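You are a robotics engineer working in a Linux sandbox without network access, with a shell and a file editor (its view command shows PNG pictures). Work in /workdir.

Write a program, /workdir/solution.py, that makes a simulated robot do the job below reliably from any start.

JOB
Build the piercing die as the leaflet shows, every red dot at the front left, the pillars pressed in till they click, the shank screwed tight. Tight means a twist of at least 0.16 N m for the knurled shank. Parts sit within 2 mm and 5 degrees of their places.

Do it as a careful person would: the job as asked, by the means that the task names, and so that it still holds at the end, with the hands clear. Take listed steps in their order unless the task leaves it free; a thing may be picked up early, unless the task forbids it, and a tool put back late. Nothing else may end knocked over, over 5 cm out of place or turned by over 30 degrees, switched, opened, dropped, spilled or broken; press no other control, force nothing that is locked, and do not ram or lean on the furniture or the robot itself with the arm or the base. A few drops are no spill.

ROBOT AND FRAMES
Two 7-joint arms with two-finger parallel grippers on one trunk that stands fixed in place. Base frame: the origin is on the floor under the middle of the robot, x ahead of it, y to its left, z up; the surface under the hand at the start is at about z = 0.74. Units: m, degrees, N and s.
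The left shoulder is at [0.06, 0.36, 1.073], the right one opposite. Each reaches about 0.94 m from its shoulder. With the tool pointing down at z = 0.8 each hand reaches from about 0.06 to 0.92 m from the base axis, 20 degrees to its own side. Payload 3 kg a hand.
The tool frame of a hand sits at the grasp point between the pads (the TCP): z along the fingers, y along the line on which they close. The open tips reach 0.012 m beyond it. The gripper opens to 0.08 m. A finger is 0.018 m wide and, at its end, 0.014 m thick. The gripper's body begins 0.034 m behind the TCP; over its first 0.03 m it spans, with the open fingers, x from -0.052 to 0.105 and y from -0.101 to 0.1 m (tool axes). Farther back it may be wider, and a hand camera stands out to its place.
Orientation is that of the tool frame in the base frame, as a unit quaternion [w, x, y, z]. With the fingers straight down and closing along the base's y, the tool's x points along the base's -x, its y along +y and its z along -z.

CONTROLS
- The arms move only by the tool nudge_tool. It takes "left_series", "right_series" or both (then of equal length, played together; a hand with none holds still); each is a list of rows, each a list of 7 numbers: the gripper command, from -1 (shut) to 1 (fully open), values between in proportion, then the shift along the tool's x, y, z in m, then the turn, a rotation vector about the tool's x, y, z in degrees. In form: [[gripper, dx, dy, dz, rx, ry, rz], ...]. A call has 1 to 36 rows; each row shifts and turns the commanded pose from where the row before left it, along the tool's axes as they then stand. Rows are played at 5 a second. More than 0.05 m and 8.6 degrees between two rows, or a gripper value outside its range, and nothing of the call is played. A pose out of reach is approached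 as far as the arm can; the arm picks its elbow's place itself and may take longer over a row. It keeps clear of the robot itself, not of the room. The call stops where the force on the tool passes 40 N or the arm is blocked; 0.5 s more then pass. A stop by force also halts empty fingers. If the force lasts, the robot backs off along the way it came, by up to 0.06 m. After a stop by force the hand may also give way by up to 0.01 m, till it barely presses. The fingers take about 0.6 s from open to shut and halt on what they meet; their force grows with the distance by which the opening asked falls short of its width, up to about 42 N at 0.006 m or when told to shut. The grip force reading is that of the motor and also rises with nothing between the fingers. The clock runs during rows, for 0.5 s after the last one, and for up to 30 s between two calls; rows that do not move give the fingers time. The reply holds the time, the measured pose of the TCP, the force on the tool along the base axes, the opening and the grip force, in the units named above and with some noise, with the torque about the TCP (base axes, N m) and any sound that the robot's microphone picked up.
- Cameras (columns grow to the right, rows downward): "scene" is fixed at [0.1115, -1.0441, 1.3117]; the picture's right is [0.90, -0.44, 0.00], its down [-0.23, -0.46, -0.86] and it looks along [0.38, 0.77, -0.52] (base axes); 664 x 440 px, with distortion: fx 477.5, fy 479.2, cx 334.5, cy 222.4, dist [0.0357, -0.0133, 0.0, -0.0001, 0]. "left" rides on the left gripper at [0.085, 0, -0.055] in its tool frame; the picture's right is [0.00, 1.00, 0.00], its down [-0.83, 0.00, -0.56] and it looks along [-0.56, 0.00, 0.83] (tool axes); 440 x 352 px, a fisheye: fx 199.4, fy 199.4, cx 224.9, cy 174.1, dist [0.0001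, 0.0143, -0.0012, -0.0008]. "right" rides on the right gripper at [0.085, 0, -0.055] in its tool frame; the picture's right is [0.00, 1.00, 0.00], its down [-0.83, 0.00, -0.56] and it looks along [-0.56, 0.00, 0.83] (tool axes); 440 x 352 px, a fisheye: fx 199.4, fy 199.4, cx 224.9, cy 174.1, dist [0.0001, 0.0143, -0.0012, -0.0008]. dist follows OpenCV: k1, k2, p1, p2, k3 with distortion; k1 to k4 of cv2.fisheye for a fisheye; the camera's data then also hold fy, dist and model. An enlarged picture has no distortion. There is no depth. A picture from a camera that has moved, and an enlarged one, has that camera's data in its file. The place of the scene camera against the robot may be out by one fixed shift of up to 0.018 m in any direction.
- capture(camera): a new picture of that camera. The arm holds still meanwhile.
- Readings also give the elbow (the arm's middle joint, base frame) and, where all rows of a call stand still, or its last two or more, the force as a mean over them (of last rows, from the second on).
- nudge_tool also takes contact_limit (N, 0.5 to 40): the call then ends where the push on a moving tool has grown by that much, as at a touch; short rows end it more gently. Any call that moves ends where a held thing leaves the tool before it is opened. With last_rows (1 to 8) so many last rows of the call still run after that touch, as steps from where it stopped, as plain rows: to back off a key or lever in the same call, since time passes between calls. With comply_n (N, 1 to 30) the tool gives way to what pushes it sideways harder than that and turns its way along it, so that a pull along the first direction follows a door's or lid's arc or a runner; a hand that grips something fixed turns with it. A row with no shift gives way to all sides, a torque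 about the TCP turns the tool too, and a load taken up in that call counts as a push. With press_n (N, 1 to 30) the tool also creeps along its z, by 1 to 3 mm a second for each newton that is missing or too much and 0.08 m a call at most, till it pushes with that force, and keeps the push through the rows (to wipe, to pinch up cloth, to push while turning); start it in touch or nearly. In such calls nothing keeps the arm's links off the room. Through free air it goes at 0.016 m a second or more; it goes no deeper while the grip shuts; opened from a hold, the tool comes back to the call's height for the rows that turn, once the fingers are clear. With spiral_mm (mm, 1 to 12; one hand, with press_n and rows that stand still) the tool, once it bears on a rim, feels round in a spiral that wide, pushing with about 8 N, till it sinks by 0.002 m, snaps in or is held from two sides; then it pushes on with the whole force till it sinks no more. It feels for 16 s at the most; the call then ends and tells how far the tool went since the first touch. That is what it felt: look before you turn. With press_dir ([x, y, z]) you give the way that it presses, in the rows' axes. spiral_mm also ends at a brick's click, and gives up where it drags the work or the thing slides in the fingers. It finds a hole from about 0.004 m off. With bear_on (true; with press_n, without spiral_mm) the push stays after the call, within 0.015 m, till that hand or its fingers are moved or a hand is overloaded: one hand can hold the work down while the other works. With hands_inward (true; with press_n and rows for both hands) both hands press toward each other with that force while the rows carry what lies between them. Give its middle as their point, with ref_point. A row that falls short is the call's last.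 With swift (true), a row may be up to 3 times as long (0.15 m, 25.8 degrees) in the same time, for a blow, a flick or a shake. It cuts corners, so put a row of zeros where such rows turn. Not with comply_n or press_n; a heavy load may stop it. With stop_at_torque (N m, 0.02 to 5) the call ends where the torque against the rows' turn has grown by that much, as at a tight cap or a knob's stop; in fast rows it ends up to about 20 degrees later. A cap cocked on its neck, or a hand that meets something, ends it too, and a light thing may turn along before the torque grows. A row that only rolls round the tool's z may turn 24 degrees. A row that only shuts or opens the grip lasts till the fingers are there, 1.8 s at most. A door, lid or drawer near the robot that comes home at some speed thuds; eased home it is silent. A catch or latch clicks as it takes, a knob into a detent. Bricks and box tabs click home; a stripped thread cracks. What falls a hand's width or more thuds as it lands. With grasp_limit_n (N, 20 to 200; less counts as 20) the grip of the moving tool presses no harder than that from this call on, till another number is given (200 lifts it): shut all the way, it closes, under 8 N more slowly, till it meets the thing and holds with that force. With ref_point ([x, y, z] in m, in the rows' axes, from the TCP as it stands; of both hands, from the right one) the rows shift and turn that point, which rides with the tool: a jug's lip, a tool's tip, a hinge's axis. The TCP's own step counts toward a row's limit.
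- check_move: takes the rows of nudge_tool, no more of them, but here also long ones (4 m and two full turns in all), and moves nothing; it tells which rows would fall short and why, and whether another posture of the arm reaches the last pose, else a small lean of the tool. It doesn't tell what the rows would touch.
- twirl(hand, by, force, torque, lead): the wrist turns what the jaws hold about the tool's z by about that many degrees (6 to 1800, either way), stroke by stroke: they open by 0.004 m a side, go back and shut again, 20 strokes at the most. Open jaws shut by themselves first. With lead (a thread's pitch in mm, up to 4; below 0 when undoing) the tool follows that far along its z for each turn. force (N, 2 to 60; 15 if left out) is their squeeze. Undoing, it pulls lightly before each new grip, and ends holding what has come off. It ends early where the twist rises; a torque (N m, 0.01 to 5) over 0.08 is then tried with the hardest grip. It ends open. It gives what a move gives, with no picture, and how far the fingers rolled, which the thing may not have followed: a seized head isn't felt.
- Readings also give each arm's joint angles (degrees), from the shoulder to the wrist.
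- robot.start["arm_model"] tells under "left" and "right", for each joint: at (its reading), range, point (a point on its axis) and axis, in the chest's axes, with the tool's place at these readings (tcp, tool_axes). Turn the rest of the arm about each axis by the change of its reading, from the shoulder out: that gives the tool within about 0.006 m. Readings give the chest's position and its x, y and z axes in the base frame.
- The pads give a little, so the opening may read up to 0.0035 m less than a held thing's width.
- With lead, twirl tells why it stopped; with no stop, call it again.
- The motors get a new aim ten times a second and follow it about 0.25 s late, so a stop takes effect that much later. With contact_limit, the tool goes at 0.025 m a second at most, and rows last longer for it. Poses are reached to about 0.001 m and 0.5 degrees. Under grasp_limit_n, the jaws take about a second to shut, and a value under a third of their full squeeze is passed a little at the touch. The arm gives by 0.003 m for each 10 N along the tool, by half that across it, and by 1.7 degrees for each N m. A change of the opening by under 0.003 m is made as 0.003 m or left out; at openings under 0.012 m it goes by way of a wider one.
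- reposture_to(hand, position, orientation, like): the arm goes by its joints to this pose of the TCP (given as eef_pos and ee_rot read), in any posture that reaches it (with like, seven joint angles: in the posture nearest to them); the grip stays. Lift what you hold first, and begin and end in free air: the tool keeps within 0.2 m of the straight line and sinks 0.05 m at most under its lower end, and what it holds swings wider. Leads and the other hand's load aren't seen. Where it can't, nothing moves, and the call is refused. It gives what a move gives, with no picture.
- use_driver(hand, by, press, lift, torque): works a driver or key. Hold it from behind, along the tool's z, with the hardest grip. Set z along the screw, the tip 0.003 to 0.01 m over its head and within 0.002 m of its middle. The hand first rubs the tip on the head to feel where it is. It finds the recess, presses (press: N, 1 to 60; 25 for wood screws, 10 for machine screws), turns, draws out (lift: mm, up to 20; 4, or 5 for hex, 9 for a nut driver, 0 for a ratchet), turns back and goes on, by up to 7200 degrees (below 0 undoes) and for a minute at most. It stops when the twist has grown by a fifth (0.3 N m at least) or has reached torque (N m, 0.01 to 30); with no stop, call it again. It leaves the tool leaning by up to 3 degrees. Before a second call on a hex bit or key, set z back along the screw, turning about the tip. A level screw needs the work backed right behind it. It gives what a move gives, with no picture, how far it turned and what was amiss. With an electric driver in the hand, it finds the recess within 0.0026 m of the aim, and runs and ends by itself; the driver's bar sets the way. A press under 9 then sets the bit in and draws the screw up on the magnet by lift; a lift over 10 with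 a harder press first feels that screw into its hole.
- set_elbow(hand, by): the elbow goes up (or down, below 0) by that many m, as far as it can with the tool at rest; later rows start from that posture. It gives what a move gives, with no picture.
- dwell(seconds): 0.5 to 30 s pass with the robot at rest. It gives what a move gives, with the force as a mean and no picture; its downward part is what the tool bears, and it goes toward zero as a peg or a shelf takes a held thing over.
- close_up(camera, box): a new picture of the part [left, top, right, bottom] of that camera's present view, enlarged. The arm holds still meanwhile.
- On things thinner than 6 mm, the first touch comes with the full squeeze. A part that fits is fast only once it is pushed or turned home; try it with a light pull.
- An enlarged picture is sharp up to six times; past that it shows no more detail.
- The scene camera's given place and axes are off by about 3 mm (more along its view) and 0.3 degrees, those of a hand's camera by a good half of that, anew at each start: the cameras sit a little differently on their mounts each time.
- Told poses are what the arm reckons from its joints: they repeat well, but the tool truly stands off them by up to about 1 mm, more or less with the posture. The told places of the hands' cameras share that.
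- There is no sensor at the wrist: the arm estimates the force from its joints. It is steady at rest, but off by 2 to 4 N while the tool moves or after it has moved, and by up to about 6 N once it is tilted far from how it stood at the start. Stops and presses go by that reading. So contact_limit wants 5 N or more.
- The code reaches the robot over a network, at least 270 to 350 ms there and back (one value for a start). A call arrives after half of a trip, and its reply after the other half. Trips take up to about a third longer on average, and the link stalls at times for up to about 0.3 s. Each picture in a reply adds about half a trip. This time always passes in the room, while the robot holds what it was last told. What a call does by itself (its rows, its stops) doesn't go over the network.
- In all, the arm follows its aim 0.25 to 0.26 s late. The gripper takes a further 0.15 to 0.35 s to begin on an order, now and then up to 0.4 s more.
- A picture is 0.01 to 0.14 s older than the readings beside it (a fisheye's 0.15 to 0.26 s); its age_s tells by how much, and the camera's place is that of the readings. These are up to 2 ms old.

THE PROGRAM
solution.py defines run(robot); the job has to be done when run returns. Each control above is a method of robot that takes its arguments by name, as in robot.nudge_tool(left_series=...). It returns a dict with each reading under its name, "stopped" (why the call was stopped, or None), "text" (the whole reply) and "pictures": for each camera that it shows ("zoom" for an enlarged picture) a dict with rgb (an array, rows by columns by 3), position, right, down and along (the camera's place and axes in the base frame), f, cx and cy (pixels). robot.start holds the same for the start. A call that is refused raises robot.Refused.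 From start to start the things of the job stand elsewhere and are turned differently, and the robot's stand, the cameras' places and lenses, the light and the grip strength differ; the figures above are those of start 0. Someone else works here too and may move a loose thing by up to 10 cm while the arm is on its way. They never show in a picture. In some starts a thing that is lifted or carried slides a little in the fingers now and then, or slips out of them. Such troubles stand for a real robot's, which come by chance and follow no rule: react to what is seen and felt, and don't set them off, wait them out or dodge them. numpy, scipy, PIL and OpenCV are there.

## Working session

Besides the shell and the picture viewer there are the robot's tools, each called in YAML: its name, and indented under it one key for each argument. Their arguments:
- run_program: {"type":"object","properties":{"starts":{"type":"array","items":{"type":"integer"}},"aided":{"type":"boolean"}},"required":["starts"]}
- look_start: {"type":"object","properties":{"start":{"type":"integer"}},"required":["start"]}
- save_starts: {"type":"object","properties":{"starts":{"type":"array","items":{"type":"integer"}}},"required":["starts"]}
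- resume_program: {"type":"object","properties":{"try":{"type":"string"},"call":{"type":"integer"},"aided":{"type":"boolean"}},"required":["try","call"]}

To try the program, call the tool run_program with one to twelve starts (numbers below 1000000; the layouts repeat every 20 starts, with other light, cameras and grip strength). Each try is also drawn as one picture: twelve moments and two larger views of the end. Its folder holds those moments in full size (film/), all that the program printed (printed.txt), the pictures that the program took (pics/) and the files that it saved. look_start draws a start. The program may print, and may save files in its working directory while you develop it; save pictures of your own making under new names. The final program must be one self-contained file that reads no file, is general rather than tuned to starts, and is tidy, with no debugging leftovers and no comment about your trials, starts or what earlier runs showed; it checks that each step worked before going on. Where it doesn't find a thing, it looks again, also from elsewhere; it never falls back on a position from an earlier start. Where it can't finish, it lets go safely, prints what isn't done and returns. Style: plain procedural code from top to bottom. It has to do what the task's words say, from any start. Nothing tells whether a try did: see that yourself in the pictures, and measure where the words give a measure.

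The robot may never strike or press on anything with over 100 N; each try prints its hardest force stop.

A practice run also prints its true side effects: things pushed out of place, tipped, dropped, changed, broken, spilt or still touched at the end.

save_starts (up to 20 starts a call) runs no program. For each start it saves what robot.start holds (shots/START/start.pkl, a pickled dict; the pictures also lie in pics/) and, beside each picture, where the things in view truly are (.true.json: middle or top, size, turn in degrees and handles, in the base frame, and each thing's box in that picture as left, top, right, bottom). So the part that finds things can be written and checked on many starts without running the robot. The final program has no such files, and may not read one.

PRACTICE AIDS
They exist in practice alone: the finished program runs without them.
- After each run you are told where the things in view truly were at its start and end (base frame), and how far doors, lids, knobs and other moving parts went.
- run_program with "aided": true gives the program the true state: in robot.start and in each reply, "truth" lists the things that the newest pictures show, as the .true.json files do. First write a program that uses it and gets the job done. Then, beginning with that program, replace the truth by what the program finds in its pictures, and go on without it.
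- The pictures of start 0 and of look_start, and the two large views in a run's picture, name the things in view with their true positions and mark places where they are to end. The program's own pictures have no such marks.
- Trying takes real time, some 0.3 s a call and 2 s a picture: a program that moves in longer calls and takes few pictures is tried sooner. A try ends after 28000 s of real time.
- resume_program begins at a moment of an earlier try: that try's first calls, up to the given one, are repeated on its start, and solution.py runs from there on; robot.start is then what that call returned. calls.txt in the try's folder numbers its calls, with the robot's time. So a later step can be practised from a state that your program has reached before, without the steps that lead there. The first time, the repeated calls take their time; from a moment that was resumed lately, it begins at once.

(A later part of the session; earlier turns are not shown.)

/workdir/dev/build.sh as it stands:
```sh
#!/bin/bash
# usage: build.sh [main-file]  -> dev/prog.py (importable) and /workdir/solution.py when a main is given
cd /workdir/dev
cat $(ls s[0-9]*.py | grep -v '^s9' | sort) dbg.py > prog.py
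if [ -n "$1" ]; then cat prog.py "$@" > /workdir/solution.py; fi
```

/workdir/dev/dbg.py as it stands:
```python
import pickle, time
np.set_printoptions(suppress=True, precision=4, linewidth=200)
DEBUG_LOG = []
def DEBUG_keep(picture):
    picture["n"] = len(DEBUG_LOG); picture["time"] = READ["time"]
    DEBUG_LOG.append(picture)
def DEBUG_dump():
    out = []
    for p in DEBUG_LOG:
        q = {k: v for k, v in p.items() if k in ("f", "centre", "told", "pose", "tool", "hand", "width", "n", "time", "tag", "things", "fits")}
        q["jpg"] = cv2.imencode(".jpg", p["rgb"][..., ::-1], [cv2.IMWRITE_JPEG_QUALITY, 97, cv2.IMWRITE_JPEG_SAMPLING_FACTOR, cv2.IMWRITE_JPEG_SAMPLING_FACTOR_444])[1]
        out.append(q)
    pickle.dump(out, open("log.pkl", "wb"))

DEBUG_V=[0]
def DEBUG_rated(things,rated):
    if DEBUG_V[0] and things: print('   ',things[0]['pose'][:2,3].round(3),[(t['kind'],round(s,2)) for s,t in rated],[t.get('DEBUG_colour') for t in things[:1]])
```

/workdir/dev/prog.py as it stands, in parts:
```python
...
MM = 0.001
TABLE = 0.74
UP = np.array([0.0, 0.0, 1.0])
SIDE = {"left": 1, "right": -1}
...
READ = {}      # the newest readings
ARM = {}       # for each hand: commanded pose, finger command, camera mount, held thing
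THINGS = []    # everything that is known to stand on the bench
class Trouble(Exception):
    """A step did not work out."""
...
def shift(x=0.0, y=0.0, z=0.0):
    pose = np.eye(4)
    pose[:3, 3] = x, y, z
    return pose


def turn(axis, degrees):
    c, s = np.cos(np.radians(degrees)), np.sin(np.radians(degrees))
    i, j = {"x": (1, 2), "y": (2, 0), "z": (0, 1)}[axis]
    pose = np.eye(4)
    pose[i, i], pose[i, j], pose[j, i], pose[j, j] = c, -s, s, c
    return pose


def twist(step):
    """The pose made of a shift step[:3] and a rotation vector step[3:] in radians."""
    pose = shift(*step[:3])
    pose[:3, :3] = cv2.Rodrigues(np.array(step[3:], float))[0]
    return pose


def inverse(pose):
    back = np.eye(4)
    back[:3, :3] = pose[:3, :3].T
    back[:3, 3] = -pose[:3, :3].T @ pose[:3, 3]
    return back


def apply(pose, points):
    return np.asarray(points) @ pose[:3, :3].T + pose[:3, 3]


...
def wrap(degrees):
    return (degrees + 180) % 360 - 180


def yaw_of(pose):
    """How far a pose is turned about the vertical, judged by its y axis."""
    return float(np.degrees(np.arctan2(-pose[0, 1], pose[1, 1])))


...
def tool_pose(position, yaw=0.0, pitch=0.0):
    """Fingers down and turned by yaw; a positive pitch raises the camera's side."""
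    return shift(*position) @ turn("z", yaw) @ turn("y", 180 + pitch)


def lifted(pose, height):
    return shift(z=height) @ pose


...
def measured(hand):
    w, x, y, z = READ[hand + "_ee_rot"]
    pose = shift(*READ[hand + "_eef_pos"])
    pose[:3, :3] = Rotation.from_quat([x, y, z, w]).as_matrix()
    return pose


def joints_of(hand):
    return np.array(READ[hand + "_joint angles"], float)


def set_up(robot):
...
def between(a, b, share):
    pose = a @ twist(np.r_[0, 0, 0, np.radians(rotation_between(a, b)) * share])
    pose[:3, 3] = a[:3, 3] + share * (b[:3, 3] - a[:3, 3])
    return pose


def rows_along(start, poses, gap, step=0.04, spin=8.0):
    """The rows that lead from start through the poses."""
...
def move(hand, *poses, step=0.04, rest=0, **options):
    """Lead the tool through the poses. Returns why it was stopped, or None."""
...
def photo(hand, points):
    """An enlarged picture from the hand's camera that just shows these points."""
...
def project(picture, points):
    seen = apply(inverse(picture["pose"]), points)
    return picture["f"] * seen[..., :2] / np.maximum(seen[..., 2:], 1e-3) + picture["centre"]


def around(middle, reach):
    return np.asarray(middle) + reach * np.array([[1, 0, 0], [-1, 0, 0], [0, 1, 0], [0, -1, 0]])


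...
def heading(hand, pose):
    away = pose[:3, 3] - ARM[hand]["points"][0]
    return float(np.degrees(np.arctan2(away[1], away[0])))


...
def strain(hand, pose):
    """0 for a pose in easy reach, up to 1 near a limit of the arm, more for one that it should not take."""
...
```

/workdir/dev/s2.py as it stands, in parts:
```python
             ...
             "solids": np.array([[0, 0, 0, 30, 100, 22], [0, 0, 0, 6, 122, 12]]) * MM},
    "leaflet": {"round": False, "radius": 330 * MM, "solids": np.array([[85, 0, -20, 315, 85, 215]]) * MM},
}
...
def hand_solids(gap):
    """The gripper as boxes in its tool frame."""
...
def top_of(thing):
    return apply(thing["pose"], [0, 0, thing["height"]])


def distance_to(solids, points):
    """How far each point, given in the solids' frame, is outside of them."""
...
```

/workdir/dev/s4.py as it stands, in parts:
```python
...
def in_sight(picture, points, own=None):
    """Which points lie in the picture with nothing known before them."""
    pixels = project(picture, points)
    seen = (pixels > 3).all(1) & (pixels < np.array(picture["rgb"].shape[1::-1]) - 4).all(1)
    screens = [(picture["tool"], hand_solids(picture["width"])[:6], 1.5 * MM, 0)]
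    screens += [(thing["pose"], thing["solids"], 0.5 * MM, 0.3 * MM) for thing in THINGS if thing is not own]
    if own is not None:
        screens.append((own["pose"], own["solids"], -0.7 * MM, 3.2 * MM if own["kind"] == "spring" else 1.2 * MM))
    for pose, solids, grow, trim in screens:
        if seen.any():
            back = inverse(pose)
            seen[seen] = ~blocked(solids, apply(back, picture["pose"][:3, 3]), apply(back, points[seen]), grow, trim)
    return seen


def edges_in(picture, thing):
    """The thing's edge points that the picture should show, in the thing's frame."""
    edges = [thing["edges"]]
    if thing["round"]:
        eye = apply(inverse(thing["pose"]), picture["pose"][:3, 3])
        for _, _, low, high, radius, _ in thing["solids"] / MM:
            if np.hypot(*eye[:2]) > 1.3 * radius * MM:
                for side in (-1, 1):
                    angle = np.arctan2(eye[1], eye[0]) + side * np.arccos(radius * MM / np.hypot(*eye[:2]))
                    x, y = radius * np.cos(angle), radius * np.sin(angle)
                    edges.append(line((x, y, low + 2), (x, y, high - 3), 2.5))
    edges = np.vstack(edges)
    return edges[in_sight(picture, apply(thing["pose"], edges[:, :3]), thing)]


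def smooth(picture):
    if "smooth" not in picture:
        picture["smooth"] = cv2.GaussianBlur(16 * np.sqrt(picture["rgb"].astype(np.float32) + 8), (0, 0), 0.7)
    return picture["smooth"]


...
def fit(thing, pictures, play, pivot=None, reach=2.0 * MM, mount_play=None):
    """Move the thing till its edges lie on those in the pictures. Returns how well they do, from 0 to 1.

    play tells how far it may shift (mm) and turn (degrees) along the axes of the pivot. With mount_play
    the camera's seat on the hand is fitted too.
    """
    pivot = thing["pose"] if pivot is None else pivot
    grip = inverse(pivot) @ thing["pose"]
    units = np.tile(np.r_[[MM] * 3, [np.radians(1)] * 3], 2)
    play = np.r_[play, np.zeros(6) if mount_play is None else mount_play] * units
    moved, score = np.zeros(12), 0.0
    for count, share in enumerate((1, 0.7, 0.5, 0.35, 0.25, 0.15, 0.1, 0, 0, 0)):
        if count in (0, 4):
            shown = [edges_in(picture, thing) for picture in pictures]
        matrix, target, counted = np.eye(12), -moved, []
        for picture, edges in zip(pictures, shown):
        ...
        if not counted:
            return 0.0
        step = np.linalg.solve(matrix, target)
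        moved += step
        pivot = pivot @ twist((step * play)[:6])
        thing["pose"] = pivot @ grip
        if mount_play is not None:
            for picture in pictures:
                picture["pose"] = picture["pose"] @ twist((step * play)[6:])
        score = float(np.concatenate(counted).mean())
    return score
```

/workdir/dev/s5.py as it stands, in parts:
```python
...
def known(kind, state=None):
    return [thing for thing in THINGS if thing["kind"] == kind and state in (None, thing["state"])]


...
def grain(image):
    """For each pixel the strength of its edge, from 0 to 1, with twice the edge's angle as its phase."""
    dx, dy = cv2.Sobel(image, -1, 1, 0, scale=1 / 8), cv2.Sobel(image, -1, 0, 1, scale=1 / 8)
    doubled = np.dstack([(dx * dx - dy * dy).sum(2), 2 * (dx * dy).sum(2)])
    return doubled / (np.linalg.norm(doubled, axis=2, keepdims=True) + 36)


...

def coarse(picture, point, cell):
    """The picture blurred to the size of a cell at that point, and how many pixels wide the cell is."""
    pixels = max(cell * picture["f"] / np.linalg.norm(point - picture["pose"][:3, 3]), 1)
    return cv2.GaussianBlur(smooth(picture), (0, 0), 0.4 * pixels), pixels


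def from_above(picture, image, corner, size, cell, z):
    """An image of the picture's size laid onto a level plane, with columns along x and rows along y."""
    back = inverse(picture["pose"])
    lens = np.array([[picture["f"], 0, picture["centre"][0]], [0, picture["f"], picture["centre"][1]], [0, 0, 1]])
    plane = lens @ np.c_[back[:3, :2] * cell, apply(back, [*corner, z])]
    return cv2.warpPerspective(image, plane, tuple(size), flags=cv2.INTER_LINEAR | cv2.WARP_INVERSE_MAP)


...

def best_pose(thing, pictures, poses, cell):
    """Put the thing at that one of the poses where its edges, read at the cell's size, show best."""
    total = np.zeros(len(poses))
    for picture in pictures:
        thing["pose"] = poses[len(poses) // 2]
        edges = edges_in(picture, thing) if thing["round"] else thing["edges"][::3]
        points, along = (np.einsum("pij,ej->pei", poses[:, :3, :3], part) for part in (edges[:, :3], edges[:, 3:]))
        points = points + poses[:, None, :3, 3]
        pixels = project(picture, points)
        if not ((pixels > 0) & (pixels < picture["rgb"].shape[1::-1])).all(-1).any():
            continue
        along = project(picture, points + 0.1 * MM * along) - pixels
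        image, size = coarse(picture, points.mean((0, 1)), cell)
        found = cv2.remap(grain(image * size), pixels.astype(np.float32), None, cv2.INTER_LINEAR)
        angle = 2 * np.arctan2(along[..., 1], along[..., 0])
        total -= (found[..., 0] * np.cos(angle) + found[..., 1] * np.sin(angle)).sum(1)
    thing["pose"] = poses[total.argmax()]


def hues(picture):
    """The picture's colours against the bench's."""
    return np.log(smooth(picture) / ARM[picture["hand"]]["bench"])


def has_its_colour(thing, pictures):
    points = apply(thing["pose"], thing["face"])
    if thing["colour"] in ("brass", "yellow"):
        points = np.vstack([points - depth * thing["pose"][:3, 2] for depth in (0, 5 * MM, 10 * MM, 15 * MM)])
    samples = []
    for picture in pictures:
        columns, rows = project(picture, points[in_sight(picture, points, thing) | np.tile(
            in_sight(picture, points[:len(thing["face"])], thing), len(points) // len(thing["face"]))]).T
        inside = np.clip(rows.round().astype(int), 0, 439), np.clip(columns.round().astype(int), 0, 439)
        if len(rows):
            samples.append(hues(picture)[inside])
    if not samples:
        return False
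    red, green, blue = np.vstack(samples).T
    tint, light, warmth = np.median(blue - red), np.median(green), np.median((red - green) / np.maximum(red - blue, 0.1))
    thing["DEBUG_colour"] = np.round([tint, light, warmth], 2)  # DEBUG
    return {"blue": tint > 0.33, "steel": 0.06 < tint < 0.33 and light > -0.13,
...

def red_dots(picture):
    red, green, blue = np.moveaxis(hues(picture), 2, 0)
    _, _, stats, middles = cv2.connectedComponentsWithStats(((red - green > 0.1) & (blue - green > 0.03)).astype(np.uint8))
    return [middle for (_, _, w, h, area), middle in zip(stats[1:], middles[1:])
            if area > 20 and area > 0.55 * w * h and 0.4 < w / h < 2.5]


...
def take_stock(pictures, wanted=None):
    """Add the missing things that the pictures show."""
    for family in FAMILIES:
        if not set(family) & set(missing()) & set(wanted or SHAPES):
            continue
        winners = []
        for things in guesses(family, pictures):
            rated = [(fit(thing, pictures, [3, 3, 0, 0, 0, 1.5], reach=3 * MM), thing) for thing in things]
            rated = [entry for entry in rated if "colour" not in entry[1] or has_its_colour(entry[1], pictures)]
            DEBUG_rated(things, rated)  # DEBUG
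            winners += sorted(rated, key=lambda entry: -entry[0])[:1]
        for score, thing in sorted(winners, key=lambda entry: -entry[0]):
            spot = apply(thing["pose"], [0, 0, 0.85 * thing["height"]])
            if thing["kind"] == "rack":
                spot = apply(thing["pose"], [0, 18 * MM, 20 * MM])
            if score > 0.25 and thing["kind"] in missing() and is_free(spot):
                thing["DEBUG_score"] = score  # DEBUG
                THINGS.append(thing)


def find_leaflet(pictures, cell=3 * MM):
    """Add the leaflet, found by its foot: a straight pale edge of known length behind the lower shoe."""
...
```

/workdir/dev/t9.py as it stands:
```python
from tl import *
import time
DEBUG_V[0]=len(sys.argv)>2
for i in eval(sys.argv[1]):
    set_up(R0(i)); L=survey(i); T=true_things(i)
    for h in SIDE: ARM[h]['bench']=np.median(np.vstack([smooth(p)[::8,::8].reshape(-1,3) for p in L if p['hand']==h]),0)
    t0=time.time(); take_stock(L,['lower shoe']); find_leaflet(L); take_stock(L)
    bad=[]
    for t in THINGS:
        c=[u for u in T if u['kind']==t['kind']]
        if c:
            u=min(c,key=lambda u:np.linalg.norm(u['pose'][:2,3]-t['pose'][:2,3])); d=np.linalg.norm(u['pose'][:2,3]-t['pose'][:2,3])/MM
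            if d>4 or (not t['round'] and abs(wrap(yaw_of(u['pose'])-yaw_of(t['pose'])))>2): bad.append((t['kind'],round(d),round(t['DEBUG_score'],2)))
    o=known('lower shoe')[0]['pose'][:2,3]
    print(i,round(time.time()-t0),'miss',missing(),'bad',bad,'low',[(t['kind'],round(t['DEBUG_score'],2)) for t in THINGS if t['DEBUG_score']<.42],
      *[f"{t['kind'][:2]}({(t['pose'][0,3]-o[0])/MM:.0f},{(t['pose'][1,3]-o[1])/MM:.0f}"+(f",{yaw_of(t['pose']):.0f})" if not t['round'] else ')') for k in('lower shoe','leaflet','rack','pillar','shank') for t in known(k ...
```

```bash
cd /workdir/dev; python3 - <<'EOF'
s=open('s4.py').read()
s=s.replace('''    screens = [(picture["tool"], hand_solids(picture["width"])[:6], 1.5 * MM, 0)]
    screens += [(thing["pose"], thing["solids"], 0.5 * MM, 0.3 * MM) for thing in THINGS if thing is not own]
''','''    if not seen.any():
        return seen
    eye, middle = picture["pose"][:3, 3], points[seen].mean(0)
    ray, spread = middle - eye, np.linalg.norm(points[seen] - middle, axis=1).max()
    screens = [(picture["tool"], hand_solids(picture["width"])[:6], 1.5 * MM, 0)]
    for thing in THINGS:
        away = thing["pose"][:3, 3] - eye
        aside = np.linalg.norm(away - ray * np.clip(away @ ray / (ray @ ray), 0, 1))
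        if thing is not own and aside < spread + thing["radius"] + thing["height"]:
            screens.append((thing["pose"], thing["solids"], 0.5 * MM, 0.3 * MM))
''').replace('apply(back, picture["pose"][:3, 3]), apply(back, points[seen])','apply(back, eye), apply(back, points[seen])')
s=s.replace('''def edges_in(''','''def showing(pictures, point, reach):
    """The pictures that may show something within this reach of the point."""
    chosen = []
    for picture in pictures:
        depth = apply(inverse(picture["pose"]), point)[2]
        half = np.array(picture["rgb"].shape[1::-1]) / 2
        if depth > 0.01 and (np.abs(project(picture, point) - half) < half + reach * picture["f"] / depth).all():
            chosen.append(picture)
    return chosen


def edges_in(''')
s=s.replace('''    pivot = thing["pose"] if pivot is None else pivot
''','''    pictures = showing(pictures, top_of(thing), thing["radius"] + thing["height"] / 2)
    pivot = thing["pose"] if pivot is None else pivot
''')
s=s.replace('''                picture["pose"] = picture["pose"] @ twist((step * play)[6:])
''','''                picture["pose"] = picture["pose"] @ twist((step * play)[6:])
            ARM[pictures[0]["hand"]]["mount"] = inverse(pictures[0]["told"]) @ pictures[0]["pose"]
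''')
open('s4.py','w').write(s)
s=open('s2.py').read()
s=s.replace('''"leaflet": {"round": False, "radius": 330 * MM, "solids"''','''"leaflet": {"round": False, "height": 315 * MM, "radius": 275 * MM,
                "solids"''')
open('s2.py','w').write(s)
s=open('s5.py').read()
a=s.index('def coarse'); b=s.index('def from_above')
s=s[:a]+'''def coarse(picture, point, cell):
    """The picture blurred to the size of a cell at that point, and its grain."""
    pixels = max(cell * picture["f"] / np.linalg.norm(point - picture["pose"][:3, 3]), 1)
    pixels = 1.5 ** round(np.log(pixels) / np.log(1.5))
    if pixels not in picture:
        image = cv2.GaussianBlur(smooth(picture), (0, 0), 0.4 * pixels)
        picture[pixels] = image, grain(image * pixels)
    return picture[pixels]


'''+s[b:]
a=s.index('def best_pose'); b=s.index('def red_dots')
s=s[:a]+'''def best_pose(thing, pictures, poses, cell):
    """Put the thing at that one of the poses where its edges, read at the cell's size, show best."""
    total, middle = np.zeros(len(poses)), poses[:, :3, 3].mean(0)
    thing["pose"] = poses[len(poses) // 2]
    for picture in showing(pictures, middle + thing["height"] * UP, thing["radius"] + np.ptp(poses[:, 0, 3]) / 4):
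        edges = edges_in(picture, thing) if thing["round"] else thing["edges"][::4]
        if len(edges):
            points, along = (part @ poses[:, :3, :3].transpose(0, 2, 1) for part in (edges[:, :3], edges[:, 3:]))
            points = points + poses[:, None, :3, 3]
            pixels = project(picture, points)
            dx, dy = np.moveaxis(project(picture, points + 0.1 * MM * along) - pixels, 2, 0)
            found = cv2.remap(coarse(picture, middle, cell)[1], pixels.astype(np.float32), None, cv2.INTER_LINEAR)
            total -= ((found[..., 0] * (dx * dx - dy * dy) + found[..., 1] * 2 * dx * dy) / (dx * dx + dy * dy + 1e-12)).sum(1)
    thing["pose"] = poses[total.argmax()]


def hues(picture):
    """The picture's colours against the bench's."""
    return np.log(smooth(picture) / ARM[picture["hand"]]["bench"])


def colours_at(picture, points):
    return cv2.remap(hues(picture), project(picture, points)[None].astype(np.float32), None, cv2.INTER_NEAREST)[0]


def has_its_colour(thing, pictures):
    points = apply(thing["pose"], thing["face"])
    samples = []
    for picture in showing(pictures, top_of(thing), thing["radius"]):
        seen = points[in_sight(picture, points, thing)]
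        if len(seen):
            depths = (0, 6, 12, 18) if thing["colour"] in ("brass", "yellow") else (0,)
            samples += [colours_at(picture, seen - depth * MM * thing["pose"][:3, 2]) for depth in depths]
    if not samples:
        return False
    red, green, blue = np.vstack(samples).T
    tint, light, warmth = np.median(blue - red), np.median(green), np.percentile(red - green, 75)
    thing["DEBUG_colour"] = np.round([tint, light, warmth], 3)  # DEBUG
    return {"blue": tint > 0.33, "steel": 0.06 < tint < 0.33 and light > -0.13,
            "black": 0.06 < tint < 0.33 and light < 0.02,
            "brass": tint < -0.08 and warmth > 0.04, "yellow": tint < -0.08 and warmth <= 0.04}[thing["colour"]]


'''+s[b:]
s=s.replace('''            rated = [(fit(thing, pictures, [3, 3, 0, 0, 0, 1.5], reach=3 * MM), thing) for thing in things]
            rated = [entry for entry in rated if "colour" not in entry[1] or has_its_colour(entry[1], pictures)]
''','''            rated = [(fit(thing, pictures, [3, 3, 0, 0, 0, 1.5], reach=3 * MM), thing) for thing in things
                     if "colour" not in thing or has_its_colour(thing, pictures)]
''')
open('s5.py','w').write(s)
EOF
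cat > s6.py <<'EOF'
# ---------------------------------------------------------------- keeping clear

def skin_of(solids, spacing):
    """Points spread over the solids' faces."""
    points = []
    for x, y, low, high, a, b in solids:
        spans = ((x - a, x + a), (y - (b or a), y + (b or a)), (low, high))
        grid = np.stack(np.meshgrid(*[np.linspace(*span, int(np.ptp(span) / spacing) + 2) for span in spans]), -1)
        outer = np.ones(grid.shape[:3], bool)
        outer[1:-1, 1:-1, 1:-1] = False
        grid = grid[outer]
        if not b:
            away = grid[:, :2] - [x, y]
            grid[:, :2] = [x, y] + away * a / np.maximum(np.linalg.norm(away, axis=1, keepdims=True), a)
        points.append(grid)
    return np.vstack(points)


BODY_SKIN = np.vstack([skin_of(hand_solids(0)[4:9], 11 * MM), skin_of(hand_solids(0)[9:], 25 * MM)])
FINGER_SKIN = skin_of(hand_solids(0)[[1, 3]], 5 * MM)


def hand_skin(gap):
    finger = FINGER_SKIN + [0, gap / 2, 0]
    return np.vstack([finger, finger * [1, -1, 1], BODY_SKIN])


def clearance(points, skip=(), enough=30 * MM):
    """How far the points stay from all known things, each taken with the room under it."""
    nearest = enough
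    for thing in THINGS:
        if thing["state"] == "held" or any(thing is other for other in skip):
            continue
        upright = thing["pose"][2, 2] > 0.99
        reach = 1.2 * thing["radius"] + nearest + (0 if upright else thing["height"])
        near = points[(np.abs(points[:, :2] - thing["pose"][:2, 3]) < reach).all(1)]
        if len(near):
            solids = thing["solids"] - [0, 0, upright, 0, 0, 0]
            nearest = min(nearest, distance_to(solids, apply(inverse(thing["pose"]), near)).min())
    return nearest


def room_for(hand, pose):
    """The clearance of the hand and of what it holds, the bench included."""
    arm = ARM[hand]
    points = hand_skin(arm["gap"])
    if arm["held"]:
        points = np.vstack([points, apply(arm["grip"], skin_of(arm["held"]["solids"], 8 * MM))])
    points = apply(pose, points)
    return min(clearance(points), points[:, 2].min() - TABLE)


def polar(hand, pose):
    """A tool pose as distance and heading from the shoulder, height, lean and the wrist's turn."""
    away, angle = pose[:3, 3] - ARM[hand]["points"][0], heading(hand, pose)
    facing = turn("z", -angle) @ pose
    lean = np.cross(UP, -facing[:3, 2])
    lean *= np.arccos(np.clip(-facing[2, 2], -1, 1)) / max(np.linalg.norm(lean), 1e-9)
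    middle = -45 * SIDE[hand]
    spin = middle + wrap(yaw_of(twist(np.r_[0, 0, 0, -lean]) @ facing) - middle)
    return np.array([np.hypot(*away[:2]), angle, pose[2, 3], *lean[:2], spin])


def from_polar(hand, values):
    distance, angle, z, lean_x, lean_y, spin = values
    return (shift(*ARM[hand]["points"][0][:2], z) @ turn("z", angle) @ twist([distance, 0, 0, lean_x, lean_y, 0])
            @ tool_pose([0, 0, 0], spin))


def travel(hand, goal, rest=2):
    """Go up, round the shoulder and down to the goal, as low as the things on the bench allow."""
    start = ARM[hand]["aim"]
    first, last = polar(hand, start), polar(hand, goal)
    change = np.abs(last - first)
    count = int(max(np.hypot(change[0], np.radians(change[1]) * max(first[0], last[0])) / 0.035,
                    (change[1] + change[5] + np.degrees(np.hypot(*change[3:5]))) / 7.5)) + 1
    wanted = min(18 * MM, room_for(hand, start) - 0.5 * MM, room_for(hand, goal) - 0.5 * MM)
    for floor in np.arange(min(first[2], last[2]), 1.25, 0.02):
        ways = first + np.linspace(0, 1, count + 1)[:, None] * (last - first)
        ways[:, 2] = np.maximum(ways[:, 2], floor)
        path = [from_polar(hand, values) for values in ways]
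        checks = path[1:-1] + [between(a, b, 0.5) for a, b in zip(path, path[1:])]
        if all(room_for(hand, pose) >= wanted for pose in checks):
            break
    path = [pose for pose in path if np.abs(pose - start).max() > 1e-6 and np.abs(pose - goal).max() > 1e-6]
    stopped = move(hand, *path, goal, rest=rest)
    if stopped:
        raise Trouble(f"the {hand} hand was stopped on its way: {stopped}")


def park(hand):
    travel(hand, tool_pose([0.36, 0.6 * SIDE[hand], 1.1]), rest=0)


EOF
cat > s7.py <<'EOF'
# ---------------------------------------------------------------- looking round

def look_down(hand, x, y):
    """Pictures of the bench before and behind a point, taken from high above it."""
    pose = tool_pose([x + 0.07, y, 1.07], 0, 10)
    away = np.r_[pose[:2, 3] - ARM[hand]["points"][0][:2], 0]
    for step in (0, 2, -2, 4, -4, 6, -6, 8, -8, -10, -12, -14, -16, -18, -20, -24, -28):
        goal = shift(*(step * 0.01 * away / np.linalg.norm(away))) @ pose
        if strain(hand, goal) < 0.8:
            travel(hand, goal)
            return [photo(hand, around([x + ahead, y, TABLE], 0.21)) for ahead in (-0.09, 0.13)]
    return []


def learn_bench_colour(pictures):
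    for hand in {picture["hand"] for picture in pictures}:
        pixels = [smooth(picture)[::8, ::8].reshape(-1, 3) for picture in pictures if picture["hand"] == hand]
        ARM[hand]["bench"] = np.median(np.vstack(pixels), 0)


def sweep(places):
    """Look down at each place with the nearer hand."""
    pictures = []
    for hand in SIDE:
        own = [(x, y) for x, y in places if (y > 0) == (hand == "left")]
        if own:
            park("left" if hand == "right" else "right")
        for x, y in own:
            pictures += look_down(hand, x, y)
    return pictures


def bench_places(stagger):
    x, y = known("lower shoe")[0]["pose"][:2, 3]
    return ([(x - 0.15, y + along + stagger) for along in np.arange(-0.5, 0.61, 0.2)]
            + [(x + 0.05, y + along - stagger) for along in np.arange(0.6, -0.61, -0.2)])


def calibrate(hand):
    """Find how the camera sits on the hand, by turning it round a hole of the lower shoe at two heights."""
    shoe = known("lower shoe")[0]
    hole = apply(shoe["pose"], [-76 * MM * SIDE[hand], 0, shoe["height"]])
    facing = shift(*hole) @ turn("z", heading(hand, shift(*hole)))
    spins = -45 * SIDE[hand] + np.array([-115, 0, 115])
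    for lean in range(0, 41, 5):
        poses = [facing @ turn("y", -lean) @ tool_pose([0, 0, height], spin)
                 for height, order in ((0.17, 1), (0.06 + lean * MM, -1)) for spin in spins[::order]]
        if max(strain(hand, pose) for pose in poses) < 0.7:
            break
    park("left" if hand == "right" else "right")
    pictures = []
    for pose in poses:
        while room_for(hand, pose) < 15 * MM or apply(pose, hand_skin(ARM[hand]["gap"]))[:, 2].min() < TABLE + 0.07:
            pose = lifted(pose, 10 * MM)
        travel(hand, pose, rest=3)
        pictures.append(photo(hand, around(hole, 0.05)))
    for reach in (5 * MM, 2 * MM, 1 * MM):
        score = fit(shoe, pictures, [4, 4, 0, 0, 0, 1], reach=reach, mount_play=[3, 3, 3, 0.25, 0.25, 0.25])
    print(hand, "lean", lean, "score", round(score, 2), DEBUG_six(ARM[hand]["mount"]), DEBUG_six(shoe["pose"]))  # DEBUG
    return score


def survey():
    """Find everything on the bench and calibrate both hand cameras."""
    for hand in SIDE:
        move(hand, lifted(ARM[hand]["aim"], max(0.0, 1.08 - ARM[hand]["aim"][2, 3])))
    pictures = []
    for place in ((0.52, -0.2), (0.55, -0.4), (0.52, 0.05), (0.36, -0.1), (0.66, -0.2), (0.5, 0.3), (0.5, -0.65)):
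        if not known("lower shoe"):
            pictures += sweep([place])
            learn_bench_colour(pictures)
            take_stock(pictures, ["lower shoe"])
    if not known("lower shoe"):
        raise Trouble("the lower shoe is not to be found")
    known("lower shoe")[0]["state"] = "fixed"
    pictures += sweep(bench_places(0.0))
    learn_bench_colour(pictures)
    find_leaflet(pictures)
    take_stock(pictures, ["pillar"])
    for hand in SIDE:
        calibrate(hand)
    return pictures


EOF
cat >> dbg.py <<'EOF'
def DEBUG_six(P): return np.r_[P[:3,3]*1000,np.degrees(Rotation.from_matrix(P[:3,:3]).as_rotvec())].round(2)
EOF
cat > m_a.py <<'EOF'
def run(robot):
    set_up(robot)
    try:
        survey()
        print(READ["time"],len(DEBUG_LOG))
        hand="right"; a=ARM[hand]["aim"]
        travel(hand,tool_pose([0.45,-0.36,0.97],45))
        for x in (0.36,0.3,0.26):
            r=robot.check_move(right_series=rows_along(ARM[hand]["aim"],[tool_pose([x,-0.4,0.97],45),tool_pose([x,-0.4,0.78],45)],0.08,step=0.1))
            print(x,r["text"])
        s=move(hand,tool_pose([0.27,-0.4,0.97],45),rest=3); print(s,measured(hand)[:3,3],joints_of(hand),READ["right_elbow"])
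        s=move(hand,tool_pose([0.45,-0.4,0.97],45),rest=3); print(s,measured(hand)[:3,3],joints_of(hand),READ["right_elbow"])
    finally:
        DEBUG_dump()
EOF
./build.sh m_a.py; python3 t9.py "[2,8,11,13]"
```

```text
2 11 miss [] bad [] low [('spring', 0.4)] lo(0,0,-90) le(201,12,-7) ra(40,-285,-90) ra(40,285,90) pi(41,362) pi(41,306) sh(40,-359)
8 12 miss ['collar', 'small punch', 'large punch'] bad [('spring', 525, 0.6)] low [('upper shoe', 0.42), ('die block', 0.4), ('lower shoe', 0.39), ('small button', 0.33)] lo(0,0,-90) le(186,66,-3) ra(40,282,90) ra(40,-284,-90) pi(40,360) pi(40,304) sh(40,-359)
11 11 miss [] bad [] low [] lo(0,0,-90) le(189,120,4) ra(40,-285,-90) ra(40,287,90) pi(40,365) pi(40,309) sh(40,-359)
13 12 miss [] bad [('spring', 13, 0.27)] low [('stripper plate', 0.4), ('spring', 0.27)] lo(0,0,-90) le(210,57,14) ra(40,-285,-90) ra(39,284,91) pi(37,363) pi(38,305) sh(40,-359)
```

run_program:
  starts: [27]

```text
start 27: the program ran to its end; ended at 157 s after 79 calls; force stops 0; side effects: none; picture: runs/009_start27/film.png
truly, at the start (base frame, m): dowel middle [0.715, 0.063, 0.775], turned -90.0 degrees; stop collar middle [0.553, 0.112, 0.755], turned -37.0 degrees; pillar spring middle [0.502, -0.214, 0.756], turned 81.0 degrees; dowel middle [0.715, 0.017, 0.775], turned -90.0 degrees; stop collar middle [0.847, 0.22, 0.755], turned -66.0 degrees; pillar spring middle [0.498, -0.585, 0.756], turned -145.0 degrees; small die button middle [0.79, -0.092, 0.753], turned -92.0 degrees; small punch middle [0.808, -0.171, 0.768], turned -153.0 degrees; medium die button middle [0.763, -0.237, 0.753], turned 163.0 degrees; medium punch middle [0.568, -0.75, 0.768], turned -21.0 degrees; large die button middle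 [0.643, -0.025, 0.753], turned -26.0 degrees; large punch middle [0.674, -0.451, 0.768], turned -13.0 degrees; die block middle [0.565, 0.22, 0.748], turned -32.0 degrees; stripper plate middle [0.513, -0.04, 0.744], turned -135.0 degrees; punch plate middle [0.523, -0.406, 0.745], turned -91.0 degrees; upper die shoe middle [0.606, -0.435, 0.756], turned -87.0 degrees
truly, at the end (base frame, m): dowel middle [0.715, 0.063, 0.775], turned -90.0 degrees; stop collar middle [0.553, 0.112, 0.755], turned -37.0 degrees; pillar spring middle [0.502, -0.214, 0.756], turned 81.0 degrees; dowel middle [0.715, 0.017, 0.775], turned -90.0 degrees; stop collar middle [0.847, 0.22, 0.755], turned -66.0 degrees; pillar spring middle [0.498, -0.585, 0.756], turned -145.0 degrees; small die button middle [0.79, -0.092, 0.753], turned -92.0 degrees; small punch middle [0.808, -0.171, 0.768], turned -153.0 degrees; medium die button middle [0.763, -0.237, 0.753], turned 163.0 degrees; medium punch middle [0.568, -0.75, 0.768], turned -21.0 degrees; large die button middle [0.643, -0.025, 0.753], turned -26.0 degrees; large punch middle [0.674, -0.451, 0.768], turned -13.0 degrees; die block middle [0.565, 0.22, 0.748], turned -32.0 degrees; stripper plate middle [0.513, -0.04, 0.744], turned -135.0 degrees; punch plate middle [0.523, -0.406, 0.745], turned -91.0 degrees; upper die shoe middle [0.606, -0.435, 0.756], turned -87.0 degrees
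left lean 0 score 0.53 [-0.75  1.    0.1  -0.04 -0.22  0.01] [ 674.48 -189.37  740.     -0.     -0.    -90.02]
right lean 0 score 0.51 [ 0.14 -0.31 -2.31 -0.05  0.08 -0.08] [ 674.9  -190.85  740.      0.      0.    -89.83]
144.9 40
0.36 every row is in reach
0.3 right hand would fall short: row 3, 4 (row 3: joint 2, 4 at its end (1 is at the shoulder); short by 0.06 m and 0.0 degrees; another posture of the arm reaches the last pose)
0.26 right hand would fall short: row 2, 3, 4 (row 2: joint 4 at its end (1 is at the shoulder); short by 0.032 m and 0.0 degrees; another posture of the arm reaches the last pose)
None [ 0.2914 -0.3956  0.9685] [ 45.4 -94.4 -61.4 173.9 -62.1  97.3  -5. ] [-0.112, -0.6372, 1.0881]
None [ 0.4717 -0.3956  0.968 ] [ 76.5 -68.2 -75.8 145.1 -66.2  80.   -2.7] [0.071, -0.6572, 1.209]
```

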